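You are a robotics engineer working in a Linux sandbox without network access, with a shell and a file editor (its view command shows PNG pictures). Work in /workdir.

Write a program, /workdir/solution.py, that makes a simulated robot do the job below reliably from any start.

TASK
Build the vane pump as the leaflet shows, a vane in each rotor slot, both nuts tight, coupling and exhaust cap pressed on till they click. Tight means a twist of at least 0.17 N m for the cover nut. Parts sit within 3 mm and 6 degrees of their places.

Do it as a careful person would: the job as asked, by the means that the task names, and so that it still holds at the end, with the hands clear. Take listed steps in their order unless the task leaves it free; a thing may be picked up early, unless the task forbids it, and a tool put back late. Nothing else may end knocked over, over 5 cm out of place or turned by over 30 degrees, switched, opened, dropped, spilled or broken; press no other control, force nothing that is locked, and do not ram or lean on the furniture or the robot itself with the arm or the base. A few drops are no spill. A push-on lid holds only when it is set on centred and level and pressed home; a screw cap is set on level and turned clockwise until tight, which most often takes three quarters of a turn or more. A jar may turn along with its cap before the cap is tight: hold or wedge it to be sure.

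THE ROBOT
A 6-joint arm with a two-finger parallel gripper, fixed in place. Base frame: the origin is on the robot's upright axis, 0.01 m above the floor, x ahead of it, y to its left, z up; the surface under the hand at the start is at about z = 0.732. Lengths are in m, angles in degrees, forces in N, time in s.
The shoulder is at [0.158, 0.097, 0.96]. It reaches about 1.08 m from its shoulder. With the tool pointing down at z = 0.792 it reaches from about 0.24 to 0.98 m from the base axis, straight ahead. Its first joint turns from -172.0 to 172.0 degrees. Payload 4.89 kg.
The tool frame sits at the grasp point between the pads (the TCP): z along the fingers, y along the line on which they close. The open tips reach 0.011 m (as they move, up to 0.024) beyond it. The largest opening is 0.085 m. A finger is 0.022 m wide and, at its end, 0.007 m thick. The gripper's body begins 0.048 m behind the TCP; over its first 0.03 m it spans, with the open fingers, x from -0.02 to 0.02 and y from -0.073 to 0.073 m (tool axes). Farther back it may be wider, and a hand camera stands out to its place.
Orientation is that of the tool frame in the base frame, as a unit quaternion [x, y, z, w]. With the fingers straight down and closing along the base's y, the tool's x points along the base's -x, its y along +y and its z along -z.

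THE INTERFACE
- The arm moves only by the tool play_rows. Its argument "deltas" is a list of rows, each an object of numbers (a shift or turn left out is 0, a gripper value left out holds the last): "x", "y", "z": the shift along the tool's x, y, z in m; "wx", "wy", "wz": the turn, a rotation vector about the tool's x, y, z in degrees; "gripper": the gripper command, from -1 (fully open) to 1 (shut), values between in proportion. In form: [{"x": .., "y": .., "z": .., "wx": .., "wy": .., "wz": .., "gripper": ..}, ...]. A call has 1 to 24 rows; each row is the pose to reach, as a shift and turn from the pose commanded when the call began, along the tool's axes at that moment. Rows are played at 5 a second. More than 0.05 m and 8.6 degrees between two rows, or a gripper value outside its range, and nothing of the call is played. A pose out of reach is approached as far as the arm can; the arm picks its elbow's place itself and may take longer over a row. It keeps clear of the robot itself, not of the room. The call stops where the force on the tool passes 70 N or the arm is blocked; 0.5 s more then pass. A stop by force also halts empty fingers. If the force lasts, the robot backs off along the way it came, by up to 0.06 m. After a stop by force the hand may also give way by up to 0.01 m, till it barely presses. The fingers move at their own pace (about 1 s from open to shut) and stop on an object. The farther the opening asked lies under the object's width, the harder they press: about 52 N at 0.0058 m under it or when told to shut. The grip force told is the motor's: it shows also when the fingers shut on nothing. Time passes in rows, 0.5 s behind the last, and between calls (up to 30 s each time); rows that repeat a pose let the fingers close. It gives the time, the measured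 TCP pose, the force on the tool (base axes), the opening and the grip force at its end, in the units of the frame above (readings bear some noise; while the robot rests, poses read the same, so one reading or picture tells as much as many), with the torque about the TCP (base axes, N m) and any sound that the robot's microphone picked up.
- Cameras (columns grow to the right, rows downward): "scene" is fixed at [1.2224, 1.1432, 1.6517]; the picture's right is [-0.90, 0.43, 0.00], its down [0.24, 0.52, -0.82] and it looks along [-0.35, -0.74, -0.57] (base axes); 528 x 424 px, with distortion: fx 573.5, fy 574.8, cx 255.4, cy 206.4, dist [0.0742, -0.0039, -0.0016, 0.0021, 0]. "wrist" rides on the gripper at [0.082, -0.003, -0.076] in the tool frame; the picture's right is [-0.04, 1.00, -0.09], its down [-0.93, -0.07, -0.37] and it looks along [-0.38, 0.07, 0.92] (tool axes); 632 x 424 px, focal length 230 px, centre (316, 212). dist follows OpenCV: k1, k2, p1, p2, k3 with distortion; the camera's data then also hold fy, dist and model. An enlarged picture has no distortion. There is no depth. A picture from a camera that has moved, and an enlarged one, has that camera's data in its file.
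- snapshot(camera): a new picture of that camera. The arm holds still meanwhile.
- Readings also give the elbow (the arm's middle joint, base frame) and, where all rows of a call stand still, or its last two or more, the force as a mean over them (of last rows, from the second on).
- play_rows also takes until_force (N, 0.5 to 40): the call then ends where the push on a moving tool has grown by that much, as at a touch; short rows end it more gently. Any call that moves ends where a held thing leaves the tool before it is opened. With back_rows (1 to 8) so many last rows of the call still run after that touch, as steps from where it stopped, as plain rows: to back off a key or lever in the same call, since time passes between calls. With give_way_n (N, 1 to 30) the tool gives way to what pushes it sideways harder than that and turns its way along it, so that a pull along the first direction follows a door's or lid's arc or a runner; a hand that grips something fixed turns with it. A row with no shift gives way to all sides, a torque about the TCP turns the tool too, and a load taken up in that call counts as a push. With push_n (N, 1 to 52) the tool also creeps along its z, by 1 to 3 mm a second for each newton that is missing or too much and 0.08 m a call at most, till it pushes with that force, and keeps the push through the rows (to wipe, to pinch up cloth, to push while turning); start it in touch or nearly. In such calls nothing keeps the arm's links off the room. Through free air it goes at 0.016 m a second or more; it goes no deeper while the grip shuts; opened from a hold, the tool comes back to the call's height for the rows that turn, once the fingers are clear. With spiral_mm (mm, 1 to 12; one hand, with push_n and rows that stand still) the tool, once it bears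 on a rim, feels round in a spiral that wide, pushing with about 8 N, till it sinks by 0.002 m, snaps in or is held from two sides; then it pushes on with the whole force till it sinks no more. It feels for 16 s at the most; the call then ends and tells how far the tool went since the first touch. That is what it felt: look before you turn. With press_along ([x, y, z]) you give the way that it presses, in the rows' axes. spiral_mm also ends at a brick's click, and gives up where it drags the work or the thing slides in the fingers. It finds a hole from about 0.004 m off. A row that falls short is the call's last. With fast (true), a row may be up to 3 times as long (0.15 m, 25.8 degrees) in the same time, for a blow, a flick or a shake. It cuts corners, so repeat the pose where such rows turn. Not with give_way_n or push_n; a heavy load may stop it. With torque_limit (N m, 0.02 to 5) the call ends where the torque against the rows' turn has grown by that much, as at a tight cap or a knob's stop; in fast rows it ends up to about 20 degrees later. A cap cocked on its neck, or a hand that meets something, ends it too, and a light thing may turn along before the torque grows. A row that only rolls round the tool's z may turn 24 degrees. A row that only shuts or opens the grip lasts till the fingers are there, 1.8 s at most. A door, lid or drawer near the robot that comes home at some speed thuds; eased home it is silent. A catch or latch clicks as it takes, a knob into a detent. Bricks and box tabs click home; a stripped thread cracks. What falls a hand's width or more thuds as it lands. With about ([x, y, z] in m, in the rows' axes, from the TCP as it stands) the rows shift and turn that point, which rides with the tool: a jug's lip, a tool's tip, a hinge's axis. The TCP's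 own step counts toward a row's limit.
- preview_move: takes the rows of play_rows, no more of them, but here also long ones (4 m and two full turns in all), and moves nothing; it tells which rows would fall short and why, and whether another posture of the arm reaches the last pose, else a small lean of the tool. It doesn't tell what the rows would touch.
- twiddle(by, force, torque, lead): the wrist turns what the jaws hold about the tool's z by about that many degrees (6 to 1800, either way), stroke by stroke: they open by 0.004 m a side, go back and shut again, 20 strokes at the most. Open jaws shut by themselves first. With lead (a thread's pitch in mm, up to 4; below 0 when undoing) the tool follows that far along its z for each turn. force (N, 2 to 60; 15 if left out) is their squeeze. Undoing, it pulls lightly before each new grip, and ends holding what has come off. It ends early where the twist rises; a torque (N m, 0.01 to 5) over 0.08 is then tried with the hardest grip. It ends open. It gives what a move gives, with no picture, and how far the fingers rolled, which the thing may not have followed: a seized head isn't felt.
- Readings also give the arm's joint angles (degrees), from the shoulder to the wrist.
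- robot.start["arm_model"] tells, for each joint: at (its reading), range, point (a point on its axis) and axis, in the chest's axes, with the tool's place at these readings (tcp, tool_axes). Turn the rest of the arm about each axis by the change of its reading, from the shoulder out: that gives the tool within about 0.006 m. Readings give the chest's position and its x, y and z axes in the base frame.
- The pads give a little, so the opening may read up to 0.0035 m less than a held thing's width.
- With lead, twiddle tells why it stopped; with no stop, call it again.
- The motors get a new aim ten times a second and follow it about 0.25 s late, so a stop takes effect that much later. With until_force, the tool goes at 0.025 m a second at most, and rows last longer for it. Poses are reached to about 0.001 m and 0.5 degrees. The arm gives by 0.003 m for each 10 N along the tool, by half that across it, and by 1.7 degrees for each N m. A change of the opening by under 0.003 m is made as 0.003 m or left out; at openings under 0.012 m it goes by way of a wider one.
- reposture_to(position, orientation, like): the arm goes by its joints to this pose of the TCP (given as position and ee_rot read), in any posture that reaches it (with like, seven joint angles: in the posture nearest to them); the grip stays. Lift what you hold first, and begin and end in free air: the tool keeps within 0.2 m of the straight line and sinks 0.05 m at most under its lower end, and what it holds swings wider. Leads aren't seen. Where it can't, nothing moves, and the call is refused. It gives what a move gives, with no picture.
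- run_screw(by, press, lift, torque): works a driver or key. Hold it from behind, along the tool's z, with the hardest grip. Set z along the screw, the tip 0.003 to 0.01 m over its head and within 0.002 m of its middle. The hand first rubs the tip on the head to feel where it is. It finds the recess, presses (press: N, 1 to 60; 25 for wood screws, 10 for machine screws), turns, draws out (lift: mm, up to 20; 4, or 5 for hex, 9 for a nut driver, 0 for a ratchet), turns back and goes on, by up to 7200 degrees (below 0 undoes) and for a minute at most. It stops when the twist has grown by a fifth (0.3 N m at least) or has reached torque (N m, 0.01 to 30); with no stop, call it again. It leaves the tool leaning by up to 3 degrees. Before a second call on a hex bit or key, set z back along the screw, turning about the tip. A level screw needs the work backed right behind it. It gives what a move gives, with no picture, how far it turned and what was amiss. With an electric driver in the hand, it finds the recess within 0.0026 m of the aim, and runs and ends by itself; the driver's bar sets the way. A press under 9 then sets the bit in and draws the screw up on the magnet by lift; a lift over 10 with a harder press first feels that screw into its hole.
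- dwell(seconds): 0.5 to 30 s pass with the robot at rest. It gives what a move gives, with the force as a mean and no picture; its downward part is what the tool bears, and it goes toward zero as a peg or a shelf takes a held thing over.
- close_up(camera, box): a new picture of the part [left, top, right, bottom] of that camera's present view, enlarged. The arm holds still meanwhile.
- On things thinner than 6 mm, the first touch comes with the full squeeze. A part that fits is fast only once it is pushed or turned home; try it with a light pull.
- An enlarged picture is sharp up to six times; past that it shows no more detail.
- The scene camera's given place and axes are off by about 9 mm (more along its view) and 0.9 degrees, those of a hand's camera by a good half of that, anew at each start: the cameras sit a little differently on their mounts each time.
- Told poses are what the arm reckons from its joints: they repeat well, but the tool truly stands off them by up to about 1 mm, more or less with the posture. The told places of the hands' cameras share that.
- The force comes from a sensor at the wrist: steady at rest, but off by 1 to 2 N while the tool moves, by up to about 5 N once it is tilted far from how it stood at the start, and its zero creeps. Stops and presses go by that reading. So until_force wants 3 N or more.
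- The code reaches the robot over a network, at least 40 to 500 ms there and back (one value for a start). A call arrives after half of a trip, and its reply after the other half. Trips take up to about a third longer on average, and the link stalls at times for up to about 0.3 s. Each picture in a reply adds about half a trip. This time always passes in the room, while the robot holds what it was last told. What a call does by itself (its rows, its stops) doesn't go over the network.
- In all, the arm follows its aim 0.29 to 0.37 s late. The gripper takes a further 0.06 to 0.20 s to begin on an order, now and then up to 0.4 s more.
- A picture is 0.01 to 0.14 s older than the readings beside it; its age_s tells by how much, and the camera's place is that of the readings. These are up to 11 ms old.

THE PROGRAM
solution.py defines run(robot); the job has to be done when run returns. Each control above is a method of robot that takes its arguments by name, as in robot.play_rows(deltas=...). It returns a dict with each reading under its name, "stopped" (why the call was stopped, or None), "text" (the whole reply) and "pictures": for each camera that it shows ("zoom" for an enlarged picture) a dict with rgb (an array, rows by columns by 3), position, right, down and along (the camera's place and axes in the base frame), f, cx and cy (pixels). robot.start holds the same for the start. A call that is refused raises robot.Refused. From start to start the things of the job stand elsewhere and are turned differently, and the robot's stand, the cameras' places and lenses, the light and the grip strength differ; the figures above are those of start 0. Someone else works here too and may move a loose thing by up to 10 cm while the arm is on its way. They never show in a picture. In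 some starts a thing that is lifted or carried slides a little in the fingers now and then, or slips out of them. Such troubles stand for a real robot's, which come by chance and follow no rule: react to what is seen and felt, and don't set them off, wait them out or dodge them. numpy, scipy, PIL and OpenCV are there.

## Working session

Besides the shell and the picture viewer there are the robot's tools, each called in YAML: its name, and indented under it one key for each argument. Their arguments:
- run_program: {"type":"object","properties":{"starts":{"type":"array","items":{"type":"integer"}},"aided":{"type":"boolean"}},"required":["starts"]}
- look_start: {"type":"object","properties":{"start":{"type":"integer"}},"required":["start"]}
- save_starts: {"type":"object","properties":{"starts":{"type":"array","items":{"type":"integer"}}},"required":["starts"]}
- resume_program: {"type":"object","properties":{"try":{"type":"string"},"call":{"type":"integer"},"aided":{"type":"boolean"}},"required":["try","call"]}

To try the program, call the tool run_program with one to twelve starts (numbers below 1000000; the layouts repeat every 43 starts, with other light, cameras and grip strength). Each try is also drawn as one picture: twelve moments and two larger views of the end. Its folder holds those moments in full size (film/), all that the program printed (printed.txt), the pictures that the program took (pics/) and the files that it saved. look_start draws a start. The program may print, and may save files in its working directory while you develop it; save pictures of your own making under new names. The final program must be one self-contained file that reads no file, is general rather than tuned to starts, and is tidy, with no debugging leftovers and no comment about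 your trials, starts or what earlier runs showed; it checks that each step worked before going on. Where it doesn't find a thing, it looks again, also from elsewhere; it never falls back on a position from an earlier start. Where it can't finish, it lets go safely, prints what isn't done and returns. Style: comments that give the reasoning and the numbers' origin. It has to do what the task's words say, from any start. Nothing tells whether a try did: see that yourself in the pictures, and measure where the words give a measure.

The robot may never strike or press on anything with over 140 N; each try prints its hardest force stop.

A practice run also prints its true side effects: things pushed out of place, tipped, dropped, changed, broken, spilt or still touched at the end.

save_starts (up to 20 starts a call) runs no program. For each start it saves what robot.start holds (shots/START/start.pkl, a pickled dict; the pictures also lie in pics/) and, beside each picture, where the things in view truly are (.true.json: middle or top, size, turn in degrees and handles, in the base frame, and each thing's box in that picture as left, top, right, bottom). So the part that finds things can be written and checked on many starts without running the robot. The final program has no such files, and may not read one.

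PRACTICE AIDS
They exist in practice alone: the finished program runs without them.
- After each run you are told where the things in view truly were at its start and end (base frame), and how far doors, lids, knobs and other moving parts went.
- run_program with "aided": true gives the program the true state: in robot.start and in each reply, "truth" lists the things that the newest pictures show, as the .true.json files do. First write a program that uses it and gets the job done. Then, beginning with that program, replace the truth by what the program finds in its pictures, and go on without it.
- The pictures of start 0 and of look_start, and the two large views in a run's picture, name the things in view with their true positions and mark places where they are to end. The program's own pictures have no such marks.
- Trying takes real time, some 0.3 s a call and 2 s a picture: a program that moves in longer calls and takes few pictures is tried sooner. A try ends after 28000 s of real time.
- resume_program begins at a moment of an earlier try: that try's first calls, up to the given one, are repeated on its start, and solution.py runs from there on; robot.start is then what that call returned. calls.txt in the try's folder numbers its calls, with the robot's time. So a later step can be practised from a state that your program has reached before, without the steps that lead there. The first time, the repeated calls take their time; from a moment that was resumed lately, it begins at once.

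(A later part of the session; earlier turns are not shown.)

```bash
cd /workdir && cat dev/e_bench.py
```

```text
# ------------------------------------------------------------------- bench

def lying(tilt, roll=0):
    """A part's axes when it is rolled about its own z and then tipped over."""
    return turn((tilt, 0, 0)) @ turn(UP * roll)


# What the kit holds: how many, the period of a thing's looks about its axis (0: round), and the ways in
# which it may lie after a fall. Nut and strainer may rest on both their rims, a vane on a pocket's edge.
FLAT_SIDE = 25.9    # the roll that stands the flange on one of its straight sides
Kind = namedtuple("Kind", "count period falls")
KINDS = {"cover": Kind(1, 360, [lying(180)]),
         "stator": Kind(1, 180, [lying(90, FLAT_SIDE)]),
         "holder": Kind(1, 180, []),
         "rotor": Kind(1, 90, [lying(90, roll) for roll in range(0, 46, 15)]),
         "strainer": Kind(1, 0, [lying(72), lying(90), lying(180)]),
         "nut": Kind(2, 0, [lying(59), lying(90), lying(180)]),
         "coupling": Kind(1, 0, [lying(90), lying(180)]),
         "cap": Kind(1, 0, [lying(90), lying(180)]),
         "vane": Kind(4, 180, [lying(tilt, roll) for tilt in (90, 66, 40) for roll in (0, 90)] + [lying(90, 40)])}
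LIKELY, SURE = 0.3, 0.55    # fit quality: true finds mostly score 0.6 to 0.95, false ones under 0.3
BROAD = 0.04            # only pump body, stator, cover and the holder's plate have a larger radius
EASY_REACH = (0.45, 0.86)       # the hand points straight down from 0.3 to 0.92 off the shoulder's axis
TABLE_ALLOWANCE = 1.8 * MM      # the table's height is known to 0.3 mm, so fingertips may come this much closer to it
OVERVIEW = 0.44         # a camera this high keeps the hand above the leaflet stands


class Thing:
    def __init__(self, kind, shape, T, quality=1.0):
        self.kind, self.shape, self.quality = kind, shape, quality
        self.put(T)

    def put(self, T):
        self.pose, self.solids, self.middle = T, self.shape.at(T), apply(T, self.shape.middle)
        self.foot = apply(T, self.shape.corners)[:, 2].min()

    def covers(self, point):
        return any(solid.gap(point[None])[0] < 2 * MM for solid in self.solids)


def around(point, radius):
    """Points on a ball, to frame a picture with."""
    return point + np.vstack([np.roll(ring(radius, 0, sides=12), k, 1) for k in range(3)])


def blank(image, view, solids):
    for solid in solids:
        hull = cv2.convexHull(np.clip(view.project(solid.corners), -9999, 9999).round().astype(np.int32))
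        cv2.fillConvexPoly(image, hull, 0)
        cv2.polylines(image, [hull], True, 0, 3)


def table_outline(like_table):
    """The table with all that is on it: the convex hull of the large patches of its colour, in pixels."""
    patches = cv2.morphologyEx(np.uint8(cv2.blur(like_table, (3, 3)) > 0.5), cv2.MORPH_OPEN, np.ones((7, 7)))
    for mask in (patches, np.ones_like(patches)):
        outlines = [outline for outline in cv2.findContours(mask, cv2.RETR_EXTERNAL, cv2.CHAIN_APPROX_SIMPLE)[0]
                    if cv2.contourArea(outline) > 0.03 * mask.size]
        if outlines:
            return cv2.convexHull(np.vstack(outlines))


class Bench:
    """What stands on the table, as far as it has been seen, and the arm's ways among it."""

    def __init__(self, arm):
        self.arm = arm
        self.loose, self.fitted, self.leaflets = [], [], []
        self.base = self.shapes = self.scale = self.table = self.front = self.spots = None

    def solids(self, but=None):
        return self.leaflets + [solid for thing in [self.base] + self.fitted + self.loose if thing is not but
                                for solid in thing.solids]

    def blockers(self, point, but=None):
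        """All that may hide a thing at this point.

        The stator's model lacks the bore, so it is sunk a little to show the top of a thing inside it.
        """
        return [solid.at(pose(-UP * 1.2 * MM)) if solid.radius > BROAD and solid.gap(point[None]) < 0 else solid
                for solid in self.solids(but)]

    def supports(self, kind):
        """The broad solids with a flat top that a thing of this kind can lie on."""
        return [solid for thing in [self.base] + self.fitted + self.of_kind("holder") if kind != "holder"
                for solid in thing.solids if solid.radius > BROAD]

    def floor_at(self, point, kind):
        return max([solid.top for solid in self.supports(kind)
                    if solid.gap(np.array([[*point[:2], solid.top - MM]])) < 0], default=self.table)

    def floors_near(self, point, kind):
        """The heights that a thing may lie at, given that edges are known to some millimetres only."""
        return sorted({self.floor_at(p, kind) for p in point + ring(6 * MM, 0, sides=6)})

    def of_kind(self, kind):
        return [thing for thing in self.loose if thing.kind == kind]

    def missing(self, kind):
        return KINDS[kind].count - sum(thing.kind == kind for thing in self.loose + self.fitted)

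    # ---- moving

    def room(self, T, opening, but=None, margin=0.0, load=None):
        """The tightest gap round hand, arm and load, as a share of what each likes to keep (1 at most)."""
        posture, hand = Posture(T), Hand.at(opening)
        if not posture.possible:
            return -1.0
        extra = np.zeros((0, 3)) if load is None else apply(load.pose, load.shape.outline)
        points = np.vstack([apply(T, np.vstack([hand.points, extra])), posture.links])
        radii = np.r_[np.zeros(len(points) - len(posture.links)), np.full(len(posture.links), LINK_RADIUS)]
        liked = np.maximum(np.r_[hand.gaps, np.zeros(len(extra)), np.full(len(posture.links), 0.03)], margin)
        least = min(1.0, ((points[:, 2] - radii - self.table + TABLE_ALLOWANCE) / liked).min())
        for solid in self.solids(but):
            near = np.flatnonzero(points[:, 2] - radii - liked < solid.top)
            near = near[norm(points[near] - solid.middle, axis=1) < solid.radius + radii[near] + liked[near]]
            if len(near):
                least = min(least, ((solid.gap(points[near]) - radii[near]) / liked[near]).min())
            if least < 0:
                break
        return least

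    def travel(self, goal, opening=None):
        """Goes up, across and down, as high as it takes to pass everything by 12 mm."""
        arm = self.arm
        widths = [arm.opening] if opening is None else [arm.opening, opening]
        for height in self.table + np.arange(0.06, 0.43, 0.03):
            a, b = (within_reach(shifted(T, UP * max(0.0, height - T[2, 3]))) for T in (arm.aim, goal))
            if all(self.room(T, width, margin=0.012, load=arm.held) >= 1
                   for T in [a] + arm.line(a, b, 0.015)[-2::-1] for width in widths):
                if norm((a - arm.aim)[:3, 3]) > MM:
                    arm.move(a)
                arm.move(b, opening)
                if norm((b - goal)[:3, 3]) > MM:
                    arm.move(goal)
                return
        raise Lost("there is no clear way for the arm", goal[:3, 3])

    def look_down(self, point, radius, height, heading=None):
        """Brings the camera as nearly over a point as the arm's reach and the room allow."""
        arm, choices = self.arm, []
        rim = point + np.vstack([ring(radius, 0, sides=12), ring(radius / 3, 0, sides=6)])
        for spin, lean, back in itertools.product(range(-150, 181, 30), (0, 20, 40), (0.1, 0.2, 0.3)):
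            side = (self.front if heading is None else heading) + spin
            R = tool_axes(side, -lean * toward(bearing(point) + 90))
            # The camera is tilted toward the fingers, so it sees more from a little way back.
            T = within_reach(pose(point + height * (UP + back * toward(side)) - R @ arm.mount[:3, 3], R))
            camera = arm.camera(T)
            hidden = 1 - camera.sees(rim).mean()
            choices.append((8 * hidden + angle_between(camera.eye - point, UP) / 20 + abs(spin) / 120 + lean / 40, T))
        for _, T in sorted(choices, key=lambda choice: choice[0]):
            if self.room(T, arm.opening, margin=0.012) >= 1:
                return self.travel(T)
        raise Trouble("the camera can't be brought over the place")

    def look_into(self, point, spin):
        """Brings the camera right over a point in the pump, where shaft and studs hide least."""
        self.look_down(point - 0.02 * toward(self.front + spin), 0.04, 0.175, self.front + spin)

    # ---- finding

    def spot_pump(self, aim, direction):
        """Looks for the blue plate from high up. Returns its rough pose, or None."""
        arm, height = self.arm, aim[2] + 0.4
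        arm.move(within_reach(shifted(arm.aim, UP * (height - arm.aim[2, 3]))), FULL_OPENING)
        arm.move(pose(0.6 * toward(direction) + height * UP, tool_axes(direction + 180, -15 * toward(direction + 90))))
        _, middle, yaw, _ = find_plate(arm.snapshot(), aim, 0.5, 4 * MM, range(0, 180, 6))
        R = tool_axes(bearing(middle) + 180)
        over = within_reach(pose(middle + OVERVIEW * UP - R @ arm.mount[:3, 3], R))
        if not Posture(over).possible:
            return None
        arm.move(over)
        view = arm.close_up(middle + ring(0.13, 0))
        # The scales cover the kit's own and a table 25 mm off the guess.
        finds = [find_plate(view, middle, 0.14, MM, yaw + quarter + np.arange(-7.5, 8, 1.5), np.arange(0.9, 1.13, 0.025))
                 for quarter in (0, 90)]
        # The plate looks much the same every way round; the brass nipple tells which is right.
        nipple, palette = pose(np.array([PORT_X, PORT_Y, 48]) * MM), Palette([view], level(middle, yaw))
        ways = [(score, level(middle, yaw + half)) for score, middle, yaw, _ in finds for half in (0, 180)]
        score, T = max(ways, key=lambda way: way[0] + palette(view.plan(way[1] @ nipple, 8 * MM, MM)[0])["brass"].mean())
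        return T if score > 0.15 else None

    def find_pump(self):
        """Finds the pump's base, and calibrates the hand camera on it."""
        arm, scene = self.arm, self.arm.robot.start["pictures"]["scene"]
        # The fixed camera is aimed at the work. The task's rough table height serves as a first guess.
        eye, along = np.array(scene["position"]), np.array(scene["along"])
        aim = eye + along * (0.74 - eye[2]) / along[2]
        for aside in (0, 25, -25, 50, -50):
            rough = self.spot_pump(aim, bearing(aim) + aside)
            if rough is None:
                continue
            views = []
            # Turns, heights, shifts and leans all differ, so that each of the mount's six errors shows.
            for spin, height, aside, lean in (
                    (0, 0.14, 0.1, (0, 0)), (0, 0.14, -0.1, (0, 0)), (-80, 0.16, 0, (0, 0)), (-80, 0.06, 0, (0, 0)),
                    (0, 0.06, -0.07, (0, 0)), (0, 0.06, 0.07, (0, 0)), (80, 0.06, 0, (0, 0)), (80, 0.16, 0, (0, 0)),
                    (0, 0.09, 0, (-20, 0)), (0, 0.09, 0, (0, 20)), (0, 0.09, 0, (0, -20)), (0, 0.09, 0, (20, 0))):
                R = tool_axes(yaw_of(rough) - 90 + spin, rough[:3, :2] @ lean)
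                T = within_reach(pose(apply(rough, [aside, -0.03, 0.08]) - R[:, 2] * height, R))
                if Posture(T).possible:
                    arm.move(T)
                    views.append(arm.close_up(apply(rough, np.vstack([block(86, 78, 0, 15), [0, -20, 105]]) * MM)))
            error, T, scale, share = calibrate(views, rough, 1.0)
            if share > 0.5:
                arm.mount_error, arm.palette = error, Palette(views, T)
                self.scale, self.shapes = scale, part_shapes(scale)
                self.base, self.table, self.front = Thing("base", pump_shape(scale), T), T[2, 3], yaw_of(T) - 90
                return
        raise Trouble("the pump's base was not found")

    def survey(self):
        """Looks over the whole work area: the leaflet stands, the parts and the free table between them."""
        ticks = np.arange(-0.5, 0.5, 0.02)
        grid = apply(self.base.pose, list(itertools.product(ticks, ticks, [3 * MM])))
        bare = np.zeros(len(grid), bool)
        for side in (-1, 0, 1):
            point = apply(self.base.pose, [0.3 * side - 0.03, -0.05, 0])
            for spin in (0, 60 * side, -60 * side):
                self.look_down(point, 0.2, OVERVIEW, self.front + spin)
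                view = self.arm.snapshot()
                leaflet = find_leaflet(view, self.base.pose, side) if side else None
                if leaflet or not side:
                    break
            self.leaflets += [leaflet] if leaflet else []
            patches = grid[:, None] + np.vstack([ring(0.03, 0, sides=6), ring(0.07, 0, sides=12)])
            bare |= ((view.palette(view.sample(view.project(patches)))["table"] > 0.5) & view.frames(patches)).all(1)
            self.scan(point, 0.2)
        # What lies between bare patches and things that stand on the table is table too.
        known = np.vstack([grid[bare]] + [thing.middle + ring(MM, 0, sides=3) for thing in self.loose + [self.base]])
        sides = ConvexHull(known[:, :2]).equations
        inside = bare | ((grid[:, :2] @ sides[:, :2].T + sides[:, 2]).max(1) < -0.03)
        distance = norm((grid - SHOULDER)[:, :2], axis=1)
        self.spots = grid[inside & (distance > EASY_REACH[0]) & (distance < EASY_REACH[1])]

    def search(self, kind, near=None):
        """Looks for a part: first where it was lost, then over the table, then again from other sides."""
        places = [] if near is None else [(np.r_[near[:2], self.table], 0.15, 0.34, None)]
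        places += [(apply(self.base.pose, [x, y, 0]), 0.2, OVERVIEW, self.front + spin)
                   for y, spin, xs in ((-0.05, 0, (0.3, 0, -0.35)), (0.08, 90, (-0.45, -0.15, 0.1, 0.38)),
                                       (-0.17, -90, (0.38, 0.1, -0.15, -0.45))) for x in xs]
        for thing in self.loose:    # a falling part may have knocked its neighbours, so they are looked at anew
            if near is not None and norm((thing.middle - near)[:2]) < 0.09 and thing.shape.radius < BROAD:
                thing.quality = LIKELY
        known = len(self.of_kind(kind))
        for point, radius, height, heading in places:
            self.look_down(point, radius, height, heading)
            self.scan(point, radius)
            if len(self.of_kind(kind)) > known:
                return True
        return False

    def scan(self, point, radius):
        """Brings the list of loose things up to date round a point that the camera is over."""
        view = self.arm.close_up(point + rectangle(radius, radius, 0) @ self.base.pose[:3, :3].T)
        for thing in list(self.loose):
            if (view.sees(around(thing.middle, 0.01), self.leaflets + self.base.solids).all()
                    and colour_match(view, thing.shape, thing.pose, self.solids(thing)) < 0.15):
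                self.loose.remove(thing)
        maps = view.palette(view.image)
        table = table_outline(maps["table"])
        on_table = cv2.fillConvexPoly(np.zeros(view.size[::-1], np.uint8), table, 1)
        body, nipple = self.base.solids, self.base.solids[7:9]
        alike = {"blue": body, "grey": body, "brass": nipple, "brown": nipple}
        for kind in KINDS:
            shape, colour = self.shapes[kind], self.shapes[kind].spots[0][0]
            blobs = np.float32(maps[colour] * on_table)
            blank(blobs, view, view.fingers + self.leaflets + alike.get(colour, []))
            for thing in self.loose + self.fitted:
                # What is well known needs no second look, but a small part may lie on a large one.
                large = thing.shape.radius > BROAD or thing.kind == "rotor"
                if thing.quality > SURE and (thing.kind == kind or colour == "grey" or not large):
                    blank(blobs, view, thing.solids)
            size = int(1.8 * shape.radius / view.pixel_size(point)) | 1
            for _ in range(KINDS[kind].count + 4):
                if self.missing(kind) <= 0 and all(thing.quality > SURE for thing in self.of_kind(kind)):
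                    break
                # A patch of the part's colour and size stands out from what is round it.
                peaks = cv2.blur(blobs, (size, size)) - cv2.blur(blobs, (2 * size + 1, 2 * size + 1)) * 1.5
                _, highest, _, peak = cv2.minMaxLoc(peaks)
                if highest < 0.06:
                    break
                patch = cv2.circle(np.zeros_like(blobs), peak, int(0.7 * size) + 1, 1, -1) * blobs
                thing = self.examine(kind, view.eye, view.ray(center_of_mass(patch)[::-1]))
                if thing and cv2.pointPolygonTest(table, view.project(thing.middle).tolist(), False) < 0:
                    thing = None
                if not self.admit(thing):
                    blobs -= patch
                if thing and thing.quality > LIKELY:
                    blank(blobs, view, thing.solids)

    def turns_of(self, kind, T):
        """A part's pose in all turns about the vertical that look different, in steps that fit can bridge."""
        shape, span = self.shapes[kind], KINDS[kind].period if abs(T[2, 2]) > 0.999 else 360
        step = np.degrees(min(0.25, 3.5 * MM / shape.radius))
        return [turned(T, UP * yaw, apply(T, shape.middle)) for yaw in np.arange(0, max(span, 1), step)]

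    def examine(self, kind, eye, ray):
        """Enlarges what lies along a sight line, and fits a part there in each way that it can rest."""
        shape, finds = self.shapes[kind], []
        half = 5 * MM + shape.radius / 2
        for floor in {self.table} | {solid.top for solid in self.supports(kind)}:
            point = eye + ray * (floor + shape.height / 2 - eye[2]) / ray[2]
            if floor not in self.floors_near(point, kind):
                continue
            view = self.arm.close_up(around(point, half + max(shape.radius, shape.height)))
            blockers = [solid for solid in self.solids() if solid.gap(point[None]) > 0]
            fits = [locate(view, shape, self.turns_of(kind, shape.resting(R, point, floor)), half, blockers)
                    for R in [lying(0)] + KINDS[kind].falls]
            quality, T = max(fits, key=lambda found: found[0])
            if 0.1 < quality < SURE and kind != "holder":
                fits.append(fit_leaning(view, shape, T, blockers))
            for quality, T in fits:
                # The less likely readings (fallen, at a doubtful height, mostly hidden) have to fit clearly better.
                quality *= 0.85 ** ((T[2, 2] < 0.999) + 2 * (self.floor_at(apply(T, shape.middle), kind) != floor))
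                quality *= ramp(view.sees(apply(T, shape.outline), blockers).mean(), 0.2, 0.6)
                finds.append(Thing(kind, shape, T, quality))
        return max(finds, key=lambda thing: thing.quality, default=None)

    def admit(self, thing):
        """Lists a find, unless better ones explain the same place or make up the kit's count."""
        if thing is None or thing.quality < LIKELY:
            return False
        rivals = [other for other in self.loose + self.fitted
                  if (other.covers(thing.middle) or thing.covers(other.middle))
                  and (other.kind == "holder") == (thing.kind == "holder")]
        if self.missing(thing.kind) <= 0 and not any(other.kind == thing.kind for other in rivals):
            rivals.append(min(self.of_kind(thing.kind), key=lambda other: other.quality))
        if any(other.quality >= thing.quality for other in rivals):
            return False
        self.loose = [other for other in self.loose if other not in rivals] + [thing]
        self.loose = [other for other in self.loose       # nothing stands inside the holder
                      if other.foot > min(self.floors_near(other.middle, other.kind)) - 3 * MM]
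        return thing in self.loose

    def measure(self, thing, T, opening):
        """Goes to a pose just over a part, and measures it and its neighbours from there and from beside it.

        One view would not do: a vane at the holder's edge looks much the same as one on the table behind it.
        """
        def worth(beside):
            camera = arm.camera(beside)
            sight = camera.eye - thing.middle
            parallax = min(25, angle_between(sight, arm.camera(T).eye - thing.middle))
            return (camera.sees(around(thing.middle, 0.012), self.leaflets + self.base.solids).mean() * parallax
                    - angle_between(sight, UP) / 5 - 100 * (self.room(beside, opening, margin=0.012) < 1))

        arm, views = self.arm, []
        near = [other for other in self.loose if norm(other.middle - thing.middle) < 0.03 and other.kind != "holder"]
        frame = np.vstack([around(other.middle, 8 * MM + max(other.shape.radius, 0.014)) for other in near])
        round_about = [within_reach(shifted(T, 0.04 * UP + 0.08 * toward(side))) for side in range(0, 360, 45)]
        for viewpoint in (max(round_about, key=worth), T):
            self.travel(viewpoint, opening)
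            views.append(arm.close_up(frame))
        for holder in self.of_kind("holder"):      # the fingers have to pass close by its pockets
            seen, share = fit(views, holder.shape, holder.pose, (2, 2, 0, 0, 0, 1), 3 * MM, self.solids(holder))
            if share > 0.5:
                holder.put(seen)
        for other in near:
            if not self.refine(other, views) and other is thing:
                self.loose.remove(thing)
                raise Lost(f"the {thing.kind} is not where it was seen", thing.middle)

    def refine(self, thing, views):
        """Corrects a thing's pose by two close views. Returns whether they show it."""
        kind, shape, blockers = thing.kind, thing.shape, self.blockers(thing.middle, thing)

        def judged(T):
            tilt = 0 if abs(T[2, 2]) > 0.999 else 8
            quality, seen = triangulate(views, shape, self.turns_of(kind, T), 8 * MM, blockers, tilt)
            return quality * (0.85 if tilt else 1), seen

        fits = [judged(thing.pose)]
        if fits[0][0] < SURE:
            floor = self.floor_at(thing.middle, kind)
            fits += [judged(shape.resting(R, thing.middle, floor)) for R in [lying(0)] + KINDS[kind].falls]
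        quality, seen = max(fits, key=lambda found: found[0])
        if kind in ("cap", "coupling") and shows_reversed(views, shape, seen):
            seen = turned(seen, seen[:3, 0] * 180, apply(seen, shape.middle))
        # A floor's height is known better than two views can tell it.
        foot = apply(seen, shape.corners)[:, 2].min()
        gap = min((floor - foot for floor in self.floors_near(apply(seen, shape.middle), kind)), key=abs)
        seen = shifted(seen, UP * gap * (abs(gap) < 2.5 * MM))
        # The last view has the last word: the part may have been moved between the two, and in the
        # posture of the grasp the arm's own error drops out.
        last, seen = locate(views[-1], shape, [seen], 2.5 * MM, blockers)
        if min(quality, last) > 0.2:
            thing.put(seen)
        return min(quality, last) > 0.2
```

```bash
cd /workdir && sed -n 1,330p dev/f_job.py
```

```text
# --------------------------------------------------------------------- job

ROUND = range(0, 360, 15)
ACROSS_FLANGE = [side + off for side in (90, 270) for off in (0, -12, 12, -24, 24)]     # on its two arcs

# Ways to hold a part, in mm: a frame in the part, the closing directions round that frame's z, the
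# width, the contact's half breadth and its span along z, how low the fingertips may come on the
# upright part, and a penalty for a second choice.
Grip = namedtuple("Grip", "frame angles width breadth low high floor penalty")


def by_the_ends(length, radius):
    """The grip for a round part that has rolled into a corner."""
    return Grip(pose(UP * length / 2, lying(90).T), (90, 270), length, radius / 2, -radius, radius, 0, 1)


GRIPS = {
    "rotor": [Grip(pose(), (0, 90, 180, 270), 38.1, 0, 1, 26, 6, 0), Grip(pose(), ROUND, 38.4, 0, 1, 26, 6, 0.3),
              by_the_ends(27.2, 16)],
    # Out at the arm's limit only a grip on the wall, one finger in the bore, may lean the right way.
    "stator": [Grip(pose(), ACROSS_FLANGE, 55.8, 0, 0, 27, 6, 0),
               Grip(pose(UP * 13.75, lying(90, FLAT_SIDE).T), (90, 270), 27.5, 8, 15, 28, 0, 0)]
              + [Grip(pose([x, 0, 0]), (0, 180), 30, 0, 12, 27, 13, 2) for x in (35.3, -35.3)],
    "cover": [Grip(pose(), ACROSS_FLANGE, 55.8, 0, 0, 7.7, 0, 0),
              Grip(pose([0, 3.3, 0]), ROUND, 24.8, 0, 7.7, 16.5, 8.5, 0.5)],
    # A lying vane is pinched by the pads' corners only, and these have to keep off its ends.
    "vane": [Grip(pose(), (90, 270), 3.9, 5, 0, 27, 12, 0), Grip(pose(), (0, 180), 11.5, 1, 3, 24, 12, 0),
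             Grip(pose(UP * 13.5, lying(90, 90).T), (90, 270), 27, 1.6, -5.5, 5.5, 0, 1), by_the_ends(27, 2)],
    "nut": [Grip(pose(), ROUND, 24.2, 0, 8, 19, 6, 0), by_the_ends(19.3, 6)],
    "coupling": [Grip(pose(), ROUND, 25.7, 0, 0, 23, 5, 0), by_the_ends(23.1, 11)],
    "cap": [Grip(pose(), ROUND, 20.7, 0, 0, 20, 4, 0), by_the_ends(20.3, 9)],
    "strainer": [Grip(pose(), ROUND, 22.5, 0, 13, 22, 14.5, 0), by_the_ends(22, 6)],
}
LEANS = (0, 10, -10, 20, -20, 28, -28, 35, -35, 42, -42, 48, -48, 55, -55, 60, -60)
REVERSIBLE = ("rotor", "stator", "vane")    # the same either way up

# A grasp: the tool's pose, the opening before it, the part's width in it, the part's own
# direction that is to point up when it is let go, and whether it can go straight to its seat.
Grasp = namedtuple("Grasp", "cost pose opening width up direct")

# A part's place in the pump, in mm in the frame of the Thing that it is set on: x, y and the
# height of its foot when home, the turns that fit, and how far above home it meets its guide,
# comes to rest unpressed, and may be let go to slide the rest of the way.
Seat = namedtuple("Seat", "on x y z yaws entry rests slides")

THREAD_LEAD = 1.0       # mm a turn
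TWIST = 0.3             # N m aimed at; the pads slip on the knurl at 0.3 to 0.6
LEAST_TWIST = 0.22      # N m: the 0.17 asked for, and the sensor's noise
HARDEST_PUSH = 54       # N: push fits take up to 45, and the arm stops at 70
HOME = 1.5 * MM         # heights are felt to about 0.5 mm
TRIES = 10              # grasps for one part, those that only set it up or bring it nearer included


class Job:
    def __init__(self, robot):
        self.arm = Arm(robot)
        self.bench = Bench(self.arm)
        self.grasp = None

    def home(self, seat, yaw):
        return seat.on.pose @ level(np.array([seat.x, seat.y, seat.z]) * MM * self.bench.scale, yaw)

    def above(self, T, mm):
        return shifted(T, UP * mm * MM * self.bench.scale)

    # ---- planning

    def holds(self, thing):
        """Every way to put the pads on a part as it lies, cheapest first: (cost, tool pose, width, up).

        up is None if the part may go straight to its seat. Otherwise it is to be put down
        first, with that direction of its own pointing up.
        """
        k, top, ways = self.bench.scale * MM, thing.pose[2, :3], []
        upright, rolls = top[2] > 0.9, abs(top[2]) < 0.9 and thing.kind not in ("vane", "stator", "cover")
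        for grip in GRIPS[thing.kind]:
            P, tip = thing.pose @ pose(grip.frame[:3, 3] * k, grip.frame[:3, :3]), tip_reach(grip.width * k)
            for angle, lean in itertools.product(grip.angles, LEANS):
                across = P[:3, :3] @ toward(angle)
                if abs(across[2]) > (0.55 if rolls else 0.2):
                    continue
                R = turn(across * lean) @ turn(swing(toward(bearing(across)), across)) @ tool_axes(bearing(across) + 90)
                posture = Posture(pose(apply(P, UP * grip.low * k) - tip * R[:, 2], R))
                if posture.stretch > LONGEST_STRETCH + 0.02 or abs(posture.roll) > 172:
                    continue
                if upright:     # a far part is brought near and taken anew; a nut has to turn about the tool's z
                    direct = top[2] > 0.995 and abs(lean) <= (0 if thing.kind == "nut" else 20)
                    ups = [(0, None)] if direct else [(3, UP)]
                elif thing.kind == "stator":    # a flat part, once tipped past its balance, settles by itself
                    ups = [(3, unit(top + UP)), (3, unit(top - UP)), (9, top)]
                elif thing.kind == "cover":
                    ups = [(3, unit(toward(angle + side) + 0.3 * UP)) for side in (90, -90)] + [(9, top)]
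                elif top[2] < -0.9:     # first on to its side
                    ups = [(3, toward(angle + 90)), (3, toward(angle - 90)), (9, top)]
                else:
                    ups = [(3, UP), (9, top)] + [(3, -UP)] * (thing.kind in REVERSIBLE)
                cost = (grip.penalty + angle_between(R[:, 2], -UP) / 15 + (abs(posture.roll) / 250) ** 2
                        + ramp(posture.stretch, 0.78, 0.82))
                contact = apply(P, [(UP * z + b * toward(angle + 90)) * k for z in np.arange(grip.low + 0.5, grip.high)
                                    for b in (-grip.breadth, 0, grip.breadth)])
                # The lowest corner of the open fingertips, against the TCP.
                corner = tip * R[2, 2] - 11 * MM * abs(R[2, 0]) - (grip.width / 2 + 10) * k * abs(R[2, 1])
                lowest = thing.foot + max(0.7 * MM, grip.floor * k * upright) - corner
                for z, aside in itertools.product(np.arange(grip.high - 3, grip.low - 2, -2.5), (0, -4, 4, -8, 8)):
                    p = apply(P, UP * z * k) - R @ [aside * MM, 0, tip - 2 * MM]
                    too_low = max(lowest - p[2], 0)
                    p += (UP - across * across[2]) * too_low / (1 - across[2] ** 2)
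                    x, _, depth = ((contact - p) @ R).T
                    length = np.sum((np.abs(x) < 10.7 * MM) & (depth < tip)) / 3     # mm of contact on a pad
                    if length >= 2 and not (upright and too_low > 2.5 * k):
                        ways += [(cost + extra + 14 / min(length, 18) + abs(aside) / 30, pose(p, R), grip.width * k, up)
                                 for extra, up in ups]
        return sorted(ways, key=lambda way: way[0])

    def placing(self, hold, width, opening, seats):
        """The seat and turn with the most room for the hand: (room, seat, the part's pose there)."""
        choices = [(seat, self.home(seat, yaw)) for seat in seats for yaw in seat.yaws]
        best = (-1.0, None, None)
        for seat, home in sorted(choices, key=lambda choice: abs(Posture(choice[1] @ inv(hold)).roll)):
            T = self.above(home @ inv(hold), max(seat.rests, seat.slides, 2))
            if Posture(self.above(T, seat.entry + 25)).possible:
                room = min(self.bench.room(T, width), self.bench.room(T, opening))
                best = max(best, (room, seat, home), key=lambda choice: choice[0])
                if room >= 1:
                    break
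        return best

    def plan(self, thing, seats):
        """The best grasp of a part, or None."""
        def room_over_table(up):
            hand = Hand.at(opening)
            heights = apply(inv(hold), hand.points) @ up - (thing.shape.corners @ up).min()
            return min(1.0, ((heights + TABLE_ALLOWANCE) / hand.gaps).min())

        # Standing vanes leave little room between them and the holder's pockets.
        best, spare = None, (4 if thing.kind == "vane" and thing.pose[2, 2] > 0.99 else 7) * MM
        for cost, T, width, up in self.holds(thing):
            if best and cost >= best.cost:
                break
            opening, hold = width + spare, inv(T) @ thing.pose
            there = room_over_table(UP if up is None else up)
            here = self.bench.room(T, opening, thing) if there > 0.9 else 0
            cost += 2 * (1 - here)
            if here < 0.2 or best and cost >= best.cost:
                continue
            if up is None:
                at_seat = self.placing(hold, width, opening, seats)[0]
                cost, there, up = (cost, at_seat, None) if at_seat >= 0.3 else (cost + 3, there, UP)
            cost += 2 * (1 - there)
            if best is None or cost < best.cost:
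                best = Grasp(cost, T, opening, width, UP if up is None else up, up is None)
        return best

    # ---- handling

    @staticmethod
    def standoff(T):
        """Back along the fingers till they are 45 mm higher, above all that lies on the table."""
        return shifted(T, T[:3, 2] * 0.045 / T[2, 2])

    def pick(self, kind, seats):
        arm, bench = self.arm, self.bench
        plans = [(self.plan(thing, seats), thing) for thing in bench.of_kind(kind)]
        grasp, thing = min(plans, key=lambda plan: plan[0].cost if plan[0] else np.inf)
        if grasp:
            bench.measure(thing, self.standoff(grasp.pose), grasp.opening)
            first, grasp = grasp, self.plan(thing, seats)
        if not grasp:
            bench.loose.remove(thing)
            raise Lost(f"the fingers have no room round the {kind}", thing.middle)
        T, self.grasp = grasp.pose, grasp
        if norm(turn_vector(T[:3, :3].T @ first.pose[:3, :3])) > 8 or grasp.opening != first.opening:
            bench.travel(self.standoff(T), grasp.opening)
        tips = apply(T, Hand.at(grasp.opening).points)[:, 2].min()
        rise = max(solid.top for solid in thing.solids) - tips + 3 * MM
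        start = shifted(T, T[:3, 2] * rise / T[2, 2])
        arm.move(shifted(start, UP * 6 * MM))
        arm.settle(start)
        if arm.feel(T, 5) and norm((arm.pose - T)[:3, 3]) > 1.5 * MM:
            arm.move(self.standoff(T), step=0.015)
            bench.loose.remove(thing)
            raise Lost(f"the fingers met something on the way down to the {kind}", thing.middle)
        try:
            arm.grip(0)
            closed = abs(arm.opening - grasp.width) < 2.5 * MM + grasp.width / 20
        except Trouble:     # the tips reach out as they close, and may bear on something
            closed = False
        if not closed:
            self.release()
            bench.loose.remove(thing)
            raise Lost(f"the fingers did not close on the {kind}", thing.middle)
        bench.loose.remove(thing)
        hold = inv(arm.pose) @ thing.pose
        hold[1, 3] = (inv(T) @ thing.pose)[1, 3]    # closing has centred it between the pads
        arm.held = Thing(kind, thing.shape, hold)
        arm.move(within_reach(shifted(arm.aim, UP * 0.045)), step=0.015)

    def release(self):
        """Opens just enough, and draws the hand back."""
        self.arm.held = None
        self.arm.grip(self.grasp.opening)
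        self.arm.move(self.standoff(self.arm.aim), step=0.015)

    def measure_hold(self):
        """Measures how the part sits between the pads, where it may have slid. Returns whether it shows there."""
        arm, held = self.arm, self.arm.held
        if held.kind == "vane":     # edge-on between the pads it shows too little; touch has to tell
            return True
        T, axes = arm.pose @ held.pose, arm.pose[:3, :3]
        view = arm.close_up(around(apply(arm.pose, held.middle), max(held.shape.radius, 0.014) + 8 * MM))
        pads = apply(arm.pose, [0, 0, tip_reach(arm.opening) - 5 * MM])

        def judged(start, spread, reach):
            seen, share = fit([view], held.shape, start, spread, reach, axes=axes)
            # The larger a slide, the more clearly it has to show.
            doubt = (norm(apply(seen, held.shape.middle) - apply(T, held.shape.middle)) / (60 * MM)
                     + angle_between(seen[:3, 2], T[:3, 2]) / 100)
            return share * (0.5 + colour_match(view, held.shape, seen) / 2) - doubt, seen

        fits = [judged(T, (0.5, 0.3, 0.3, 0.3, 0.4, 2), 1.5 * MM)]
        for shift, pitch in itertools.product((0, -3, 3, 6), (0, -8, 8)):
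            start = shifted(turned(T, axes[:, 1] * pitch, pads), axes @ [0.7, 0, 0.7] * shift * MM)
            merit, seen = judged(start, (3, 0.3, 3, 1, 6, 6), 3 * MM)
            fits.append((merit - 0.06, seen))
        merit, seen = max(fits, key=lambda found: found[0])
        held.put(inv(arm.pose) @ seen)
        return merit > 0.1

    def put_down(self):
        """Sets the held part on a free piece of table within easy reach. Returns the place."""
        arm, bench, held = self.arm, self.bench, self.arm.held
        free = np.min([solid.gap(bench.spots) for solid in bench.solids()], 0) - held.shape.radius
        cost = (4 * ramp(free, 0.09, 0) + ramp(norm((bench.spots - SHOULDER)[:, :2], axis=1), 0.72, EASY_REACH[1])
                + 3 * norm(bench.spots - arm.pose[:3, 3], axis=1))
        order = np.argsort(cost)

        def tool_pose(spot, yaw):
            axes = axes_now @ held.pose[:3, :3]
            R = turn(UP * yaw) @ turn(swing(axes @ self.grasp.up, UP)) @ axes
            return held.shape.resting(R, spot, bench.table) @ inv(held.pose)

        axes_now, refused = arm.pose[:3, :3], []
        for spot in bench.spots[order[free[order] > 5 * MM][:60]]:
            if any(norm(spot - other) < 0.05 for other in refused):
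                continue
            for yaw in sorted(range(-165, 181, 15), key=abs):
                T = shifted(tool_pose(spot, yaw), UP * 3 * MM)
                if (Posture(T).stretch < 0.3 or not Posture(shifted(T, UP * 0.1)).possible
                        or bench.room(T, self.grasp.opening) < 1):
                    continue
                bench.travel(shifted(T, UP * 0.04))
                self.measure_hold()
                T = tool_pose(spot, yaw)
                arm.move(shifted(T, UP * 0.035))
                arm.feel(shifted(T, -UP * 4 * MM), 4)
                if arm.pose[2, 3] - T[2, 3] < 3 * MM:
                    self.release()
                    return spot
                refused.append(spot)
                arm.move(shifted(T, UP * 0.045))
                break
        raise Trouble(f"there is no free place to put the {held.kind} down")

    def insert(self, seats):
        """Sets the held part on a seat and lets go. Returns the seat and the part as it should lie there."""
        arm, bench, held, grasp = self.arm, self.bench, self.arm.held, self.grasp
        for _ in range(3):
            room, seat, home = self.placing(held.pose, grasp.width, grasp.opening, seats)
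            if room < 0.15:
                break
            bench.travel(self.above(home @ inv(held.pose), seat.entry + 22))
            if not self.measure_hold():
                raise Trouble(f"the {held.kind} has slid off the pads")
            T = home @ inv(held.pose)
            lowest = next((mm for mm in np.arange(-2, seat.entry - 2, 0.5)
                           if min(bench.room(self.above(T, max(mm, 1)), w) for w in (grasp.width, grasp.opening)) > 0.2), None)
            if lowest is None:
                continue
            arm.move(self.above(T, seat.entry + 12))
            # Seat and part are measured from one posture, so that the arm's own error drops out.
            view = arm.close_up(apply(seat.on.pose, seat.on.shape.corners * 1.1))
            seen, share = fit([view], seat.on.shape, seat.on.pose, (0.5, 0.5, 0, 0, 0, 0.2), MM,
                              bench.blockers(seat.on.middle, seat.on) + held.shape.at(arm.pose @ held.pose))
            if share > 0.35:
                T = seen @ inv(seat.on.pose) @ T
            arm.settle(self.above(T, seat.entry + 5))
            if (self.catch_thread(T) if held.kind == "nut" else
                    self.lower(T, lowest, max(lowest, seat.rests) + 1.5)):
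                self.release()
                return seat, Thing(held.kind, held.shape, home)
            arm.move(self.above(T, seat.entry + 22), step=0.01)
        raise Trouble(f"the {held.kind} did not go on")

    def lower(self, T, lowest, enough):
        """Lowers the held part toward its home pose T. Returns whether it got down far enough."""
        arm = self.arm

        def is_down():
            return arm.pose[2, 3] < self.above(T, enough)[2, 3]

        arm.feel(self.above(T, lowest), 6)
        if not is_down():
            arm.play([arm.aim] * 4, push_n=10, spiral_mm=2.5, press_along=(-UP @ T[:3, :3]).tolist())
            if not is_down():
                arm.feel(shifted(arm.pose, UP * (self.above(T, lowest) - arm.pose)[2, 3]), 6)
        return is_down()

    def catch_thread(self, T):
        """Feels the held nut on to its stud and gives it a quarter turn. Returns whether it then bears a light pull.

        It may slip on by as little as 1 mm, so its height alone would not tell.
        """
        arm = self.arm
        if not arm.feel(T, 4):
            return False
        arm.play([arm.aim] * 4, push_n=8, spiral_mm=2.5)
        axis = apply(arm.pose, arm.held.middle)
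        arm.play([turned(arm.aim, -UP * angle, axis) for angle in np.arange(7.5, 91, 7.5)], push_n=4)
        height = arm.pose[2, 3]
        arm.feel(shifted(arm.aim, UP * 6 * MM), 11)
        return arm.pose[2, 3] - height < 2 * MM

    def slid_out(self, slot):
        """Looks how far a vane stands out of its slot, in mm. None if the slot shows no vane, from two sides."""
        bench, rotor, k = self.bench, slot.on, self.bench.scale * MM
        radii = np.arange(6, 27, 0.1)
        lines = [(np.outer(radii, toward(slot.yaws[0])) + aside * toward(slot.yaws[0] + 90) + 27 * UP) * k
                 for aside in (0, 4.5, -4.5)]
        for spin in (0, 90):
            bench.look_into(apply(rotor.pose, lines[0].mean(0)), spin)
```

```bash
cd /workdir && sed -n 331,600p dev/f_job.py
```

```text
            view = self.arm.close_up(apply(rotor.pose, ring(30, 27) * k))
            seen, _ = fit([view], rotor.shape, rotor.pose, (1, 1, 0, 0, 0, 4), 1.5 * MM,
                          bench.blockers(rotor.middle, rotor))
            rotor.put(pose(rotor.pose[:3, 3], seen[:3, :3]))
            top, left, right = (view.palette(view.colour_at(apply(seen, line)))["brown"] > 0.5 for line in lines)
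            # Its top is 11.5 mm long. One that lies across the slot shows on the rotor's face as well.
            if 85 < top.sum() < 150 and (left | right)[radii < 18].sum() < 20:
                return radii[top].mean() - VANE_RADIUS
        return None

    def seen_on(self, kind, T):
        """The part as a Thing, if a picture shows it within 3 mm of a pose; else None."""
        arm, shape = self.arm, self.bench.shapes[kind]
        view = arm.close_up(around(apply(T, shape.middle), max(shape.radius, 0.014) + 8 * MM))
        quality, seen = locate(view, shape, [T], 4 * MM, self.bench.blockers(apply(T, shape.middle)))
        if quality > 0.25 and norm((seen - T)[:3, 3]) < 3 * MM:
            return Thing(kind, shape, pose(T[:3, 3], seen[:3, :3]))     # its guide leaves it play to turn only
        return None

    def find_seated(self, kind, seats):
        """Looks at the pump from two sides for a part on one of the seats. Returns (seat, Thing) or None."""
        if kind == "vane":
            for slot in seats:
                out = self.slid_out(slot)
                if out is not None:
                    T = self.home(slot, slot.yaws[0])
                    return slot, Thing(kind, self.bench.shapes[kind], shifted(T, T[:3, 0] * out * MM))
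            return None
        for spin in (0, 90):
            self.bench.look_into(self.above(self.home(seats[0], 0), 27)[:3, 3], spin)
            for seat in seats:
                thing = self.seen_on(kind, self.above(self.home(seat, seat.yaws[0]), seat.rests))
                if thing:
                    return seat, thing
        return None

    def bring(self, kind, seats):
        """One grasp of a part. Returns where it was let go, and (seat, Thing) if it was felt to go on."""
        try:
            self.pick(kind, seats)
            if self.grasp.direct:
                seat, thing = self.insert(seats)
                return thing.middle, (seat, thing)
        except Trouble as trouble:
            if not self.arm.held:
                raise
            print(f"{trouble}; taking it anew")
        return self.put_down(), None

    def set_on(self, kind, seats, fasten=None):
        """Brings a part of a kind to one of the seats and fastens it. Strikes the seat off and returns the part."""
        bench, near = self.bench, None
        for _ in range(TRIES):
            if near is not None or not bench.of_kind(kind):
                bench.search(kind, near)
            if not bench.of_kind(kind):
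                raise Trouble(f"no {kind} was found")
            try:
                near, felt = self.bring(kind, seats)
            except Lost as lost:
                print(f"{lost}; looking again")
                near, felt = lost.place, None
            seats.sort(key=lambda seat: norm((self.home(seat, 0)[:3, 3] - near)[:2]))
            if norm((self.home(seats[0], 0)[:3, 3] - near)[:2]) > 0.02:
                continue
            captive = felt and felt[0].entry - felt[0].slides > 20      # so far down its guide, it can't have come off
            seated = self.find_seated(kind, seats) or captive and felt
            if seated:
                seat, thing = seated
                bench.fitted.append(thing)
                if fasten is None or fasten(seat, thing):
                    seats.remove(seat)
                    return thing
                print(f"the {kind} came off again; looking for it")
                bench.fitted.remove(thing)
        raise Trouble(f"the {kind} could not be fitted")

    def walk_in(self, slot, out):
        """Sets one corner of a fingertip on a vane that has slid out by some mm, and walks it back in.

        Drawn straight it would only tip. Swung to and fro within the rotor's play, its foot slides and follows.
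        """
        arm, bench, k, hub = self.arm, self.bench, self.bench.scale * MM, slot.on.pose[:3, 3]
        heading, opening, ways = yaw_of(slot.on.pose) + slot.yaws[0], 0.06, []
        centred = heading - wrap(heading - yaw_of(bench.base.pose) - SQUARE_YAW, 90)
        spot = (VANE_RADIUS + out + 3) * k * toward(heading)    # weight on its outer half keeps it upright
        for spin, side in itertools.product((90, -90), (15, -15)):
            R = tool_axes(heading + spin, 12 * toward(heading + 90) + side * toward(heading))
            corners = rectangle(11 * MM, opening / 2 + 6.5 * MM, tip_reach(opening)) @ R.T
            ways.append(pose(hub + spot + 27 * k * UP - corners[corners[:, 2].argmin()], R))
        T = max(ways, key=lambda T: bench.room(self.above(T, 4), opening) - abs(Posture(T).roll) / 1000)
        bench.travel(self.above(T, 45), opening)
        arm.settle(self.above(T, 5))
        arm.feel(self.above(T, -2), 3)
        touch = arm.pose[2, 3]
        for inward in np.arange(1.5, out + 1.5, 0.75):
            reach, level_with = norm(spot) - inward * k, shifted(T, UP * (arm.aim - T)[2, 3])
            swings = [shifted(level_with, reach * toward(centred + angle) - spot) for angle in (6, 6, 6, 0, -6, -6, -6, 0)]
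            arm.play(3 * swings, push_n=4, press_along=(-UP @ T[:3, :3]).tolist())
            if arm.pose[2, 3] < touch - 2 * MM:     # it is sliding off the vane's edge
                break
        arm.move(shifted(arm.aim, UP * 0.045), step=0.01)

    def tuck_in(self, slots):
        """On the bore's wide side a vane may slide out by up to 6 mm as it lands. Brings all such back."""
        for tries_left in range(12, -1, -1):
            outs = [self.slid_out(slot) for slot in slots]
            if None in outs:
                raise Trouble("a slot shows no vane any more")
            # Of the 3 mm allowed, the pictures' own error may take 1.
            if max(outs) < (1.8 if tries_left else 2.8):
                print("The vanes stand out by " + ", ".join(f"{out:.1f}" for out in outs) + " mm.")
                return
            if tries_left:
                self.walk_in(slots[np.argmax(outs)], max(outs))
        raise Trouble(f"a vane still stands {max(outs):.1f} mm out of its slot")

    def straight_over(self, thing, height, openings, roll):
        """The tool on a fitted part's axis with its tips at a height, turned to where it has most room."""
        poses = [pose(np.r_[thing.pose[:2, 3], height + tip_reach(openings[0])], tool_axes(heading)) for heading in ROUND]
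        return max(poses, key=lambda T: self.bench.room(T, openings[1], thing, margin=6 * MM) - abs(Posture(T).roll - roll) / 400)

    def touch_top(self, seat, thing):
        """Sets the shut fingertips on a seated part. Returns the pose that they have when it is home."""
        T = self.straight_over(thing, self.home(seat, 0)[2, 3] + thing.shape.height, (0, 0), 0)
        self.bench.travel(self.above(T, seat.rests + 20), 0)
        self.arm.feel(self.above(T, -3), 4)
        return T

    def run_down(self, nut):
        """Turns a nut till the twist rises. Returns the twist that it then holds in the hardest grip."""
        arm, k = self.arm, self.bench.scale * MM
        width = GRIPS["nut"][0].width * k
        # Tips 8 mm up the nut stay clear of the cover's boss when it is down.
        T = self.straight_over(nut, nut.pose[2, 3] + 8 * k, (width, width + 8 * MM), -50)
        self.bench.travel(shifted(T, UP * 0.03), width + 8 * MM)
        arm.settle(shifted(T, UP * 0.015))
        arm.feel(T, 5)
        for _ in range(4):      # it takes 5 to 7 turns
            if arm.note(arm.robot.twiddle(by=1080, force=15, torque=TWIST, lead=THREAD_LEAD))["stopped"]:
                break
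        arm.grip(0)
        slack, twist = arm.twist, 0.0
        for _ in range(15):
            arm.play([turned(arm.aim, -UP * 2.5, arm.aim[:3, 3])] * 2)
            twist = max(twist, arm.twist - slack)
            if twist > TWIST:
                break
        arm.grip(width + 8 * MM)
        arm.move(self.standoff(arm.aim), step=0.015)
        return twist

    def tighten(self, seat, nut):
        """Runs a nut down its stud, and checks its twist and its height. Returns False if it isn't there."""
        for _ in range(3):
            twist = self.run_down(nut)
            T = self.touch_top(seat, nut)
            proud = self.arm.pose[2, 3] - T[2, 3]
            self.arm.move(self.above(T, 50), step=0.015)
            nut.put(shifted(self.home(seat, 0), UP * max(proud, 0)))
            if proud < -HOME:
                return False
            if twist > LEAST_TWIST and proud < HOME:
                print(f"A nut is tight, at {twist:.2f} N m.")
                return True
        raise Trouble(f"a nut holds {twist:.2f} N m and stands {proud / MM:.1f} mm over the cover")

    def press(self, seat, thing):
        """Presses a push fit home with the shut fingertips, since in the grip it would slide before it clicks.

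        Returns False if it isn't there.
        """
        arm, slack = self.arm, self.arm.push
        T = self.touch_top(seat, thing)
        # The arm gives, so the push grows by only about 4 N a step.
        for _ in range(30):
            proud = arm.pose[2, 3] - T[2, 3]
            clicked = any("snap" in sound or "click" in sound for sound in arm.sounds)
            if arm.push - slack > (20 if clicked and proud < HOME / 2 else HARDEST_PUSH) or proud < -HOME:
                break
            with contextlib.suppress(Trouble):      # the jolt of the click may trip the arm's own stop
                arm.play([shifted(arm.aim, -UP * 2 * MM)])
        arm.move(self.above(T, 70), step=0.015)
        thing.put(self.home(seat, 0))
        if proud < -HOME and not clicked:
            return False
        if proud > HOME:
            raise Trouble(f"the {thing.kind} stands {proud / MM:.1f} mm short of home")
        print(f"The {thing.kind} " + ("clicked home." if clicked else "is home, though no click was heard."))
        return True

    # ---- the leaflet's steps

    def steps(self):
        """Does the job, and yields the name of each step when it is done."""
        bench = self.bench
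        bench.find_pump()
        bench.survey()
        base, cover = bench.base, DECK + 27.5
        squares = [SQUARE_YAW + quarter for quarter in (0, 90, 180, 270)]
        rotor = self.set_on("rotor", [Seat(base, 0, SHAFT_Y, DECK, squares, SHAFT_TOP - DECK, 0, 0)])
        yield "rotor"
        self.set_on("stator", [Seat(base, 0, STUD_Y, DECK, (0, 180), STUD_TOP - DECK, 0, 0)])
        yield "stator"
        slots = [Seat(rotor, *13.8 * toward(angle)[:2], 0.3, (angle, angle + 180), 27.2, 0, 18) for angle in (0, 90, 180, 270)]
        empty = list(slots)
        while empty:
            self.set_on("vane", empty)
        self.tuck_in(slots)
        yield "vanes"
        self.set_on("cover", [Seat(base, 0, STUD_Y, cover, (0,), SHAFT_TOP - cover, 0, 0)])
        yield "cover"
        studs = [Seat(base, x, STUD_Y, cover + 8.3, ROUND, STUD_TOP - cover - 8.3, 5.5, 0) for x in (STUD_X, -STUD_X)]
        while studs:
            self.set_on("nut", studs, self.tighten)
            yield "nut"
        for kind, seat in (("coupling", Seat(base, 0, SHAFT_Y, 85.6, ROUND, SHAFT_TOP - 85.6, 7.5, 0)),
                           ("cap", Seat(base, PORT_X, PORT_Y, 52, ROUND, NIPPLE_TOP - 52, 1.7, 0))):
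            self.arm.sounds.clear()
            self.set_on(kind, [seat], self.press)
            yield kind
        self.set_on("strainer", [Seat(base, -PORT_X, PORT_Y, INLET_TOP - 13, ROUND, 13, 0, 0)])
        yield "strainer"

    def stand_clear(self):
        """Puts down what is still held, and lifts the open hand well above the work."""
        arm, bench = self.arm, self.bench
        if bench.base is None:
            return
        try:
            if arm.held:
                self.put_down()
        except Trouble as trouble:
            print(trouble)
            if arm.held:
                arm.feel(shifted(arm.pose, UP * (bench.table - arm.pose[2, 3])), 4)
                self.release()
        arm.move(within_reach(shifted(arm.aim, UP * max(0.0, bench.table + 0.25 - arm.aim[2, 3]))))
        bench.travel(within_reach(pose(apply(bench.base.pose, [0, -0.12, 0.36]), tool_axes(bench.front))), FULL_OPENING)


def run(robot):
    job = Job(robot)
    to_do = ["rotor", "stator", "vanes", "cover", "nut", "nut", "coupling", "cap", "strainer"]
    try:
        for done in job.steps():
            to_do.remove(done)
    except Exception as trouble:    # whatever it is, the hand still has to let go safely
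        print(f"Stopped: {trouble}.")
    try:
        job.stand_clear()
    except (Trouble, robot.Refused) as trouble:
        print(f"The hand may not be clear: {trouble}.")
    print("Not fitted: " + ", ".join(to_do) + "." if to_do else "The pump is built.")
```

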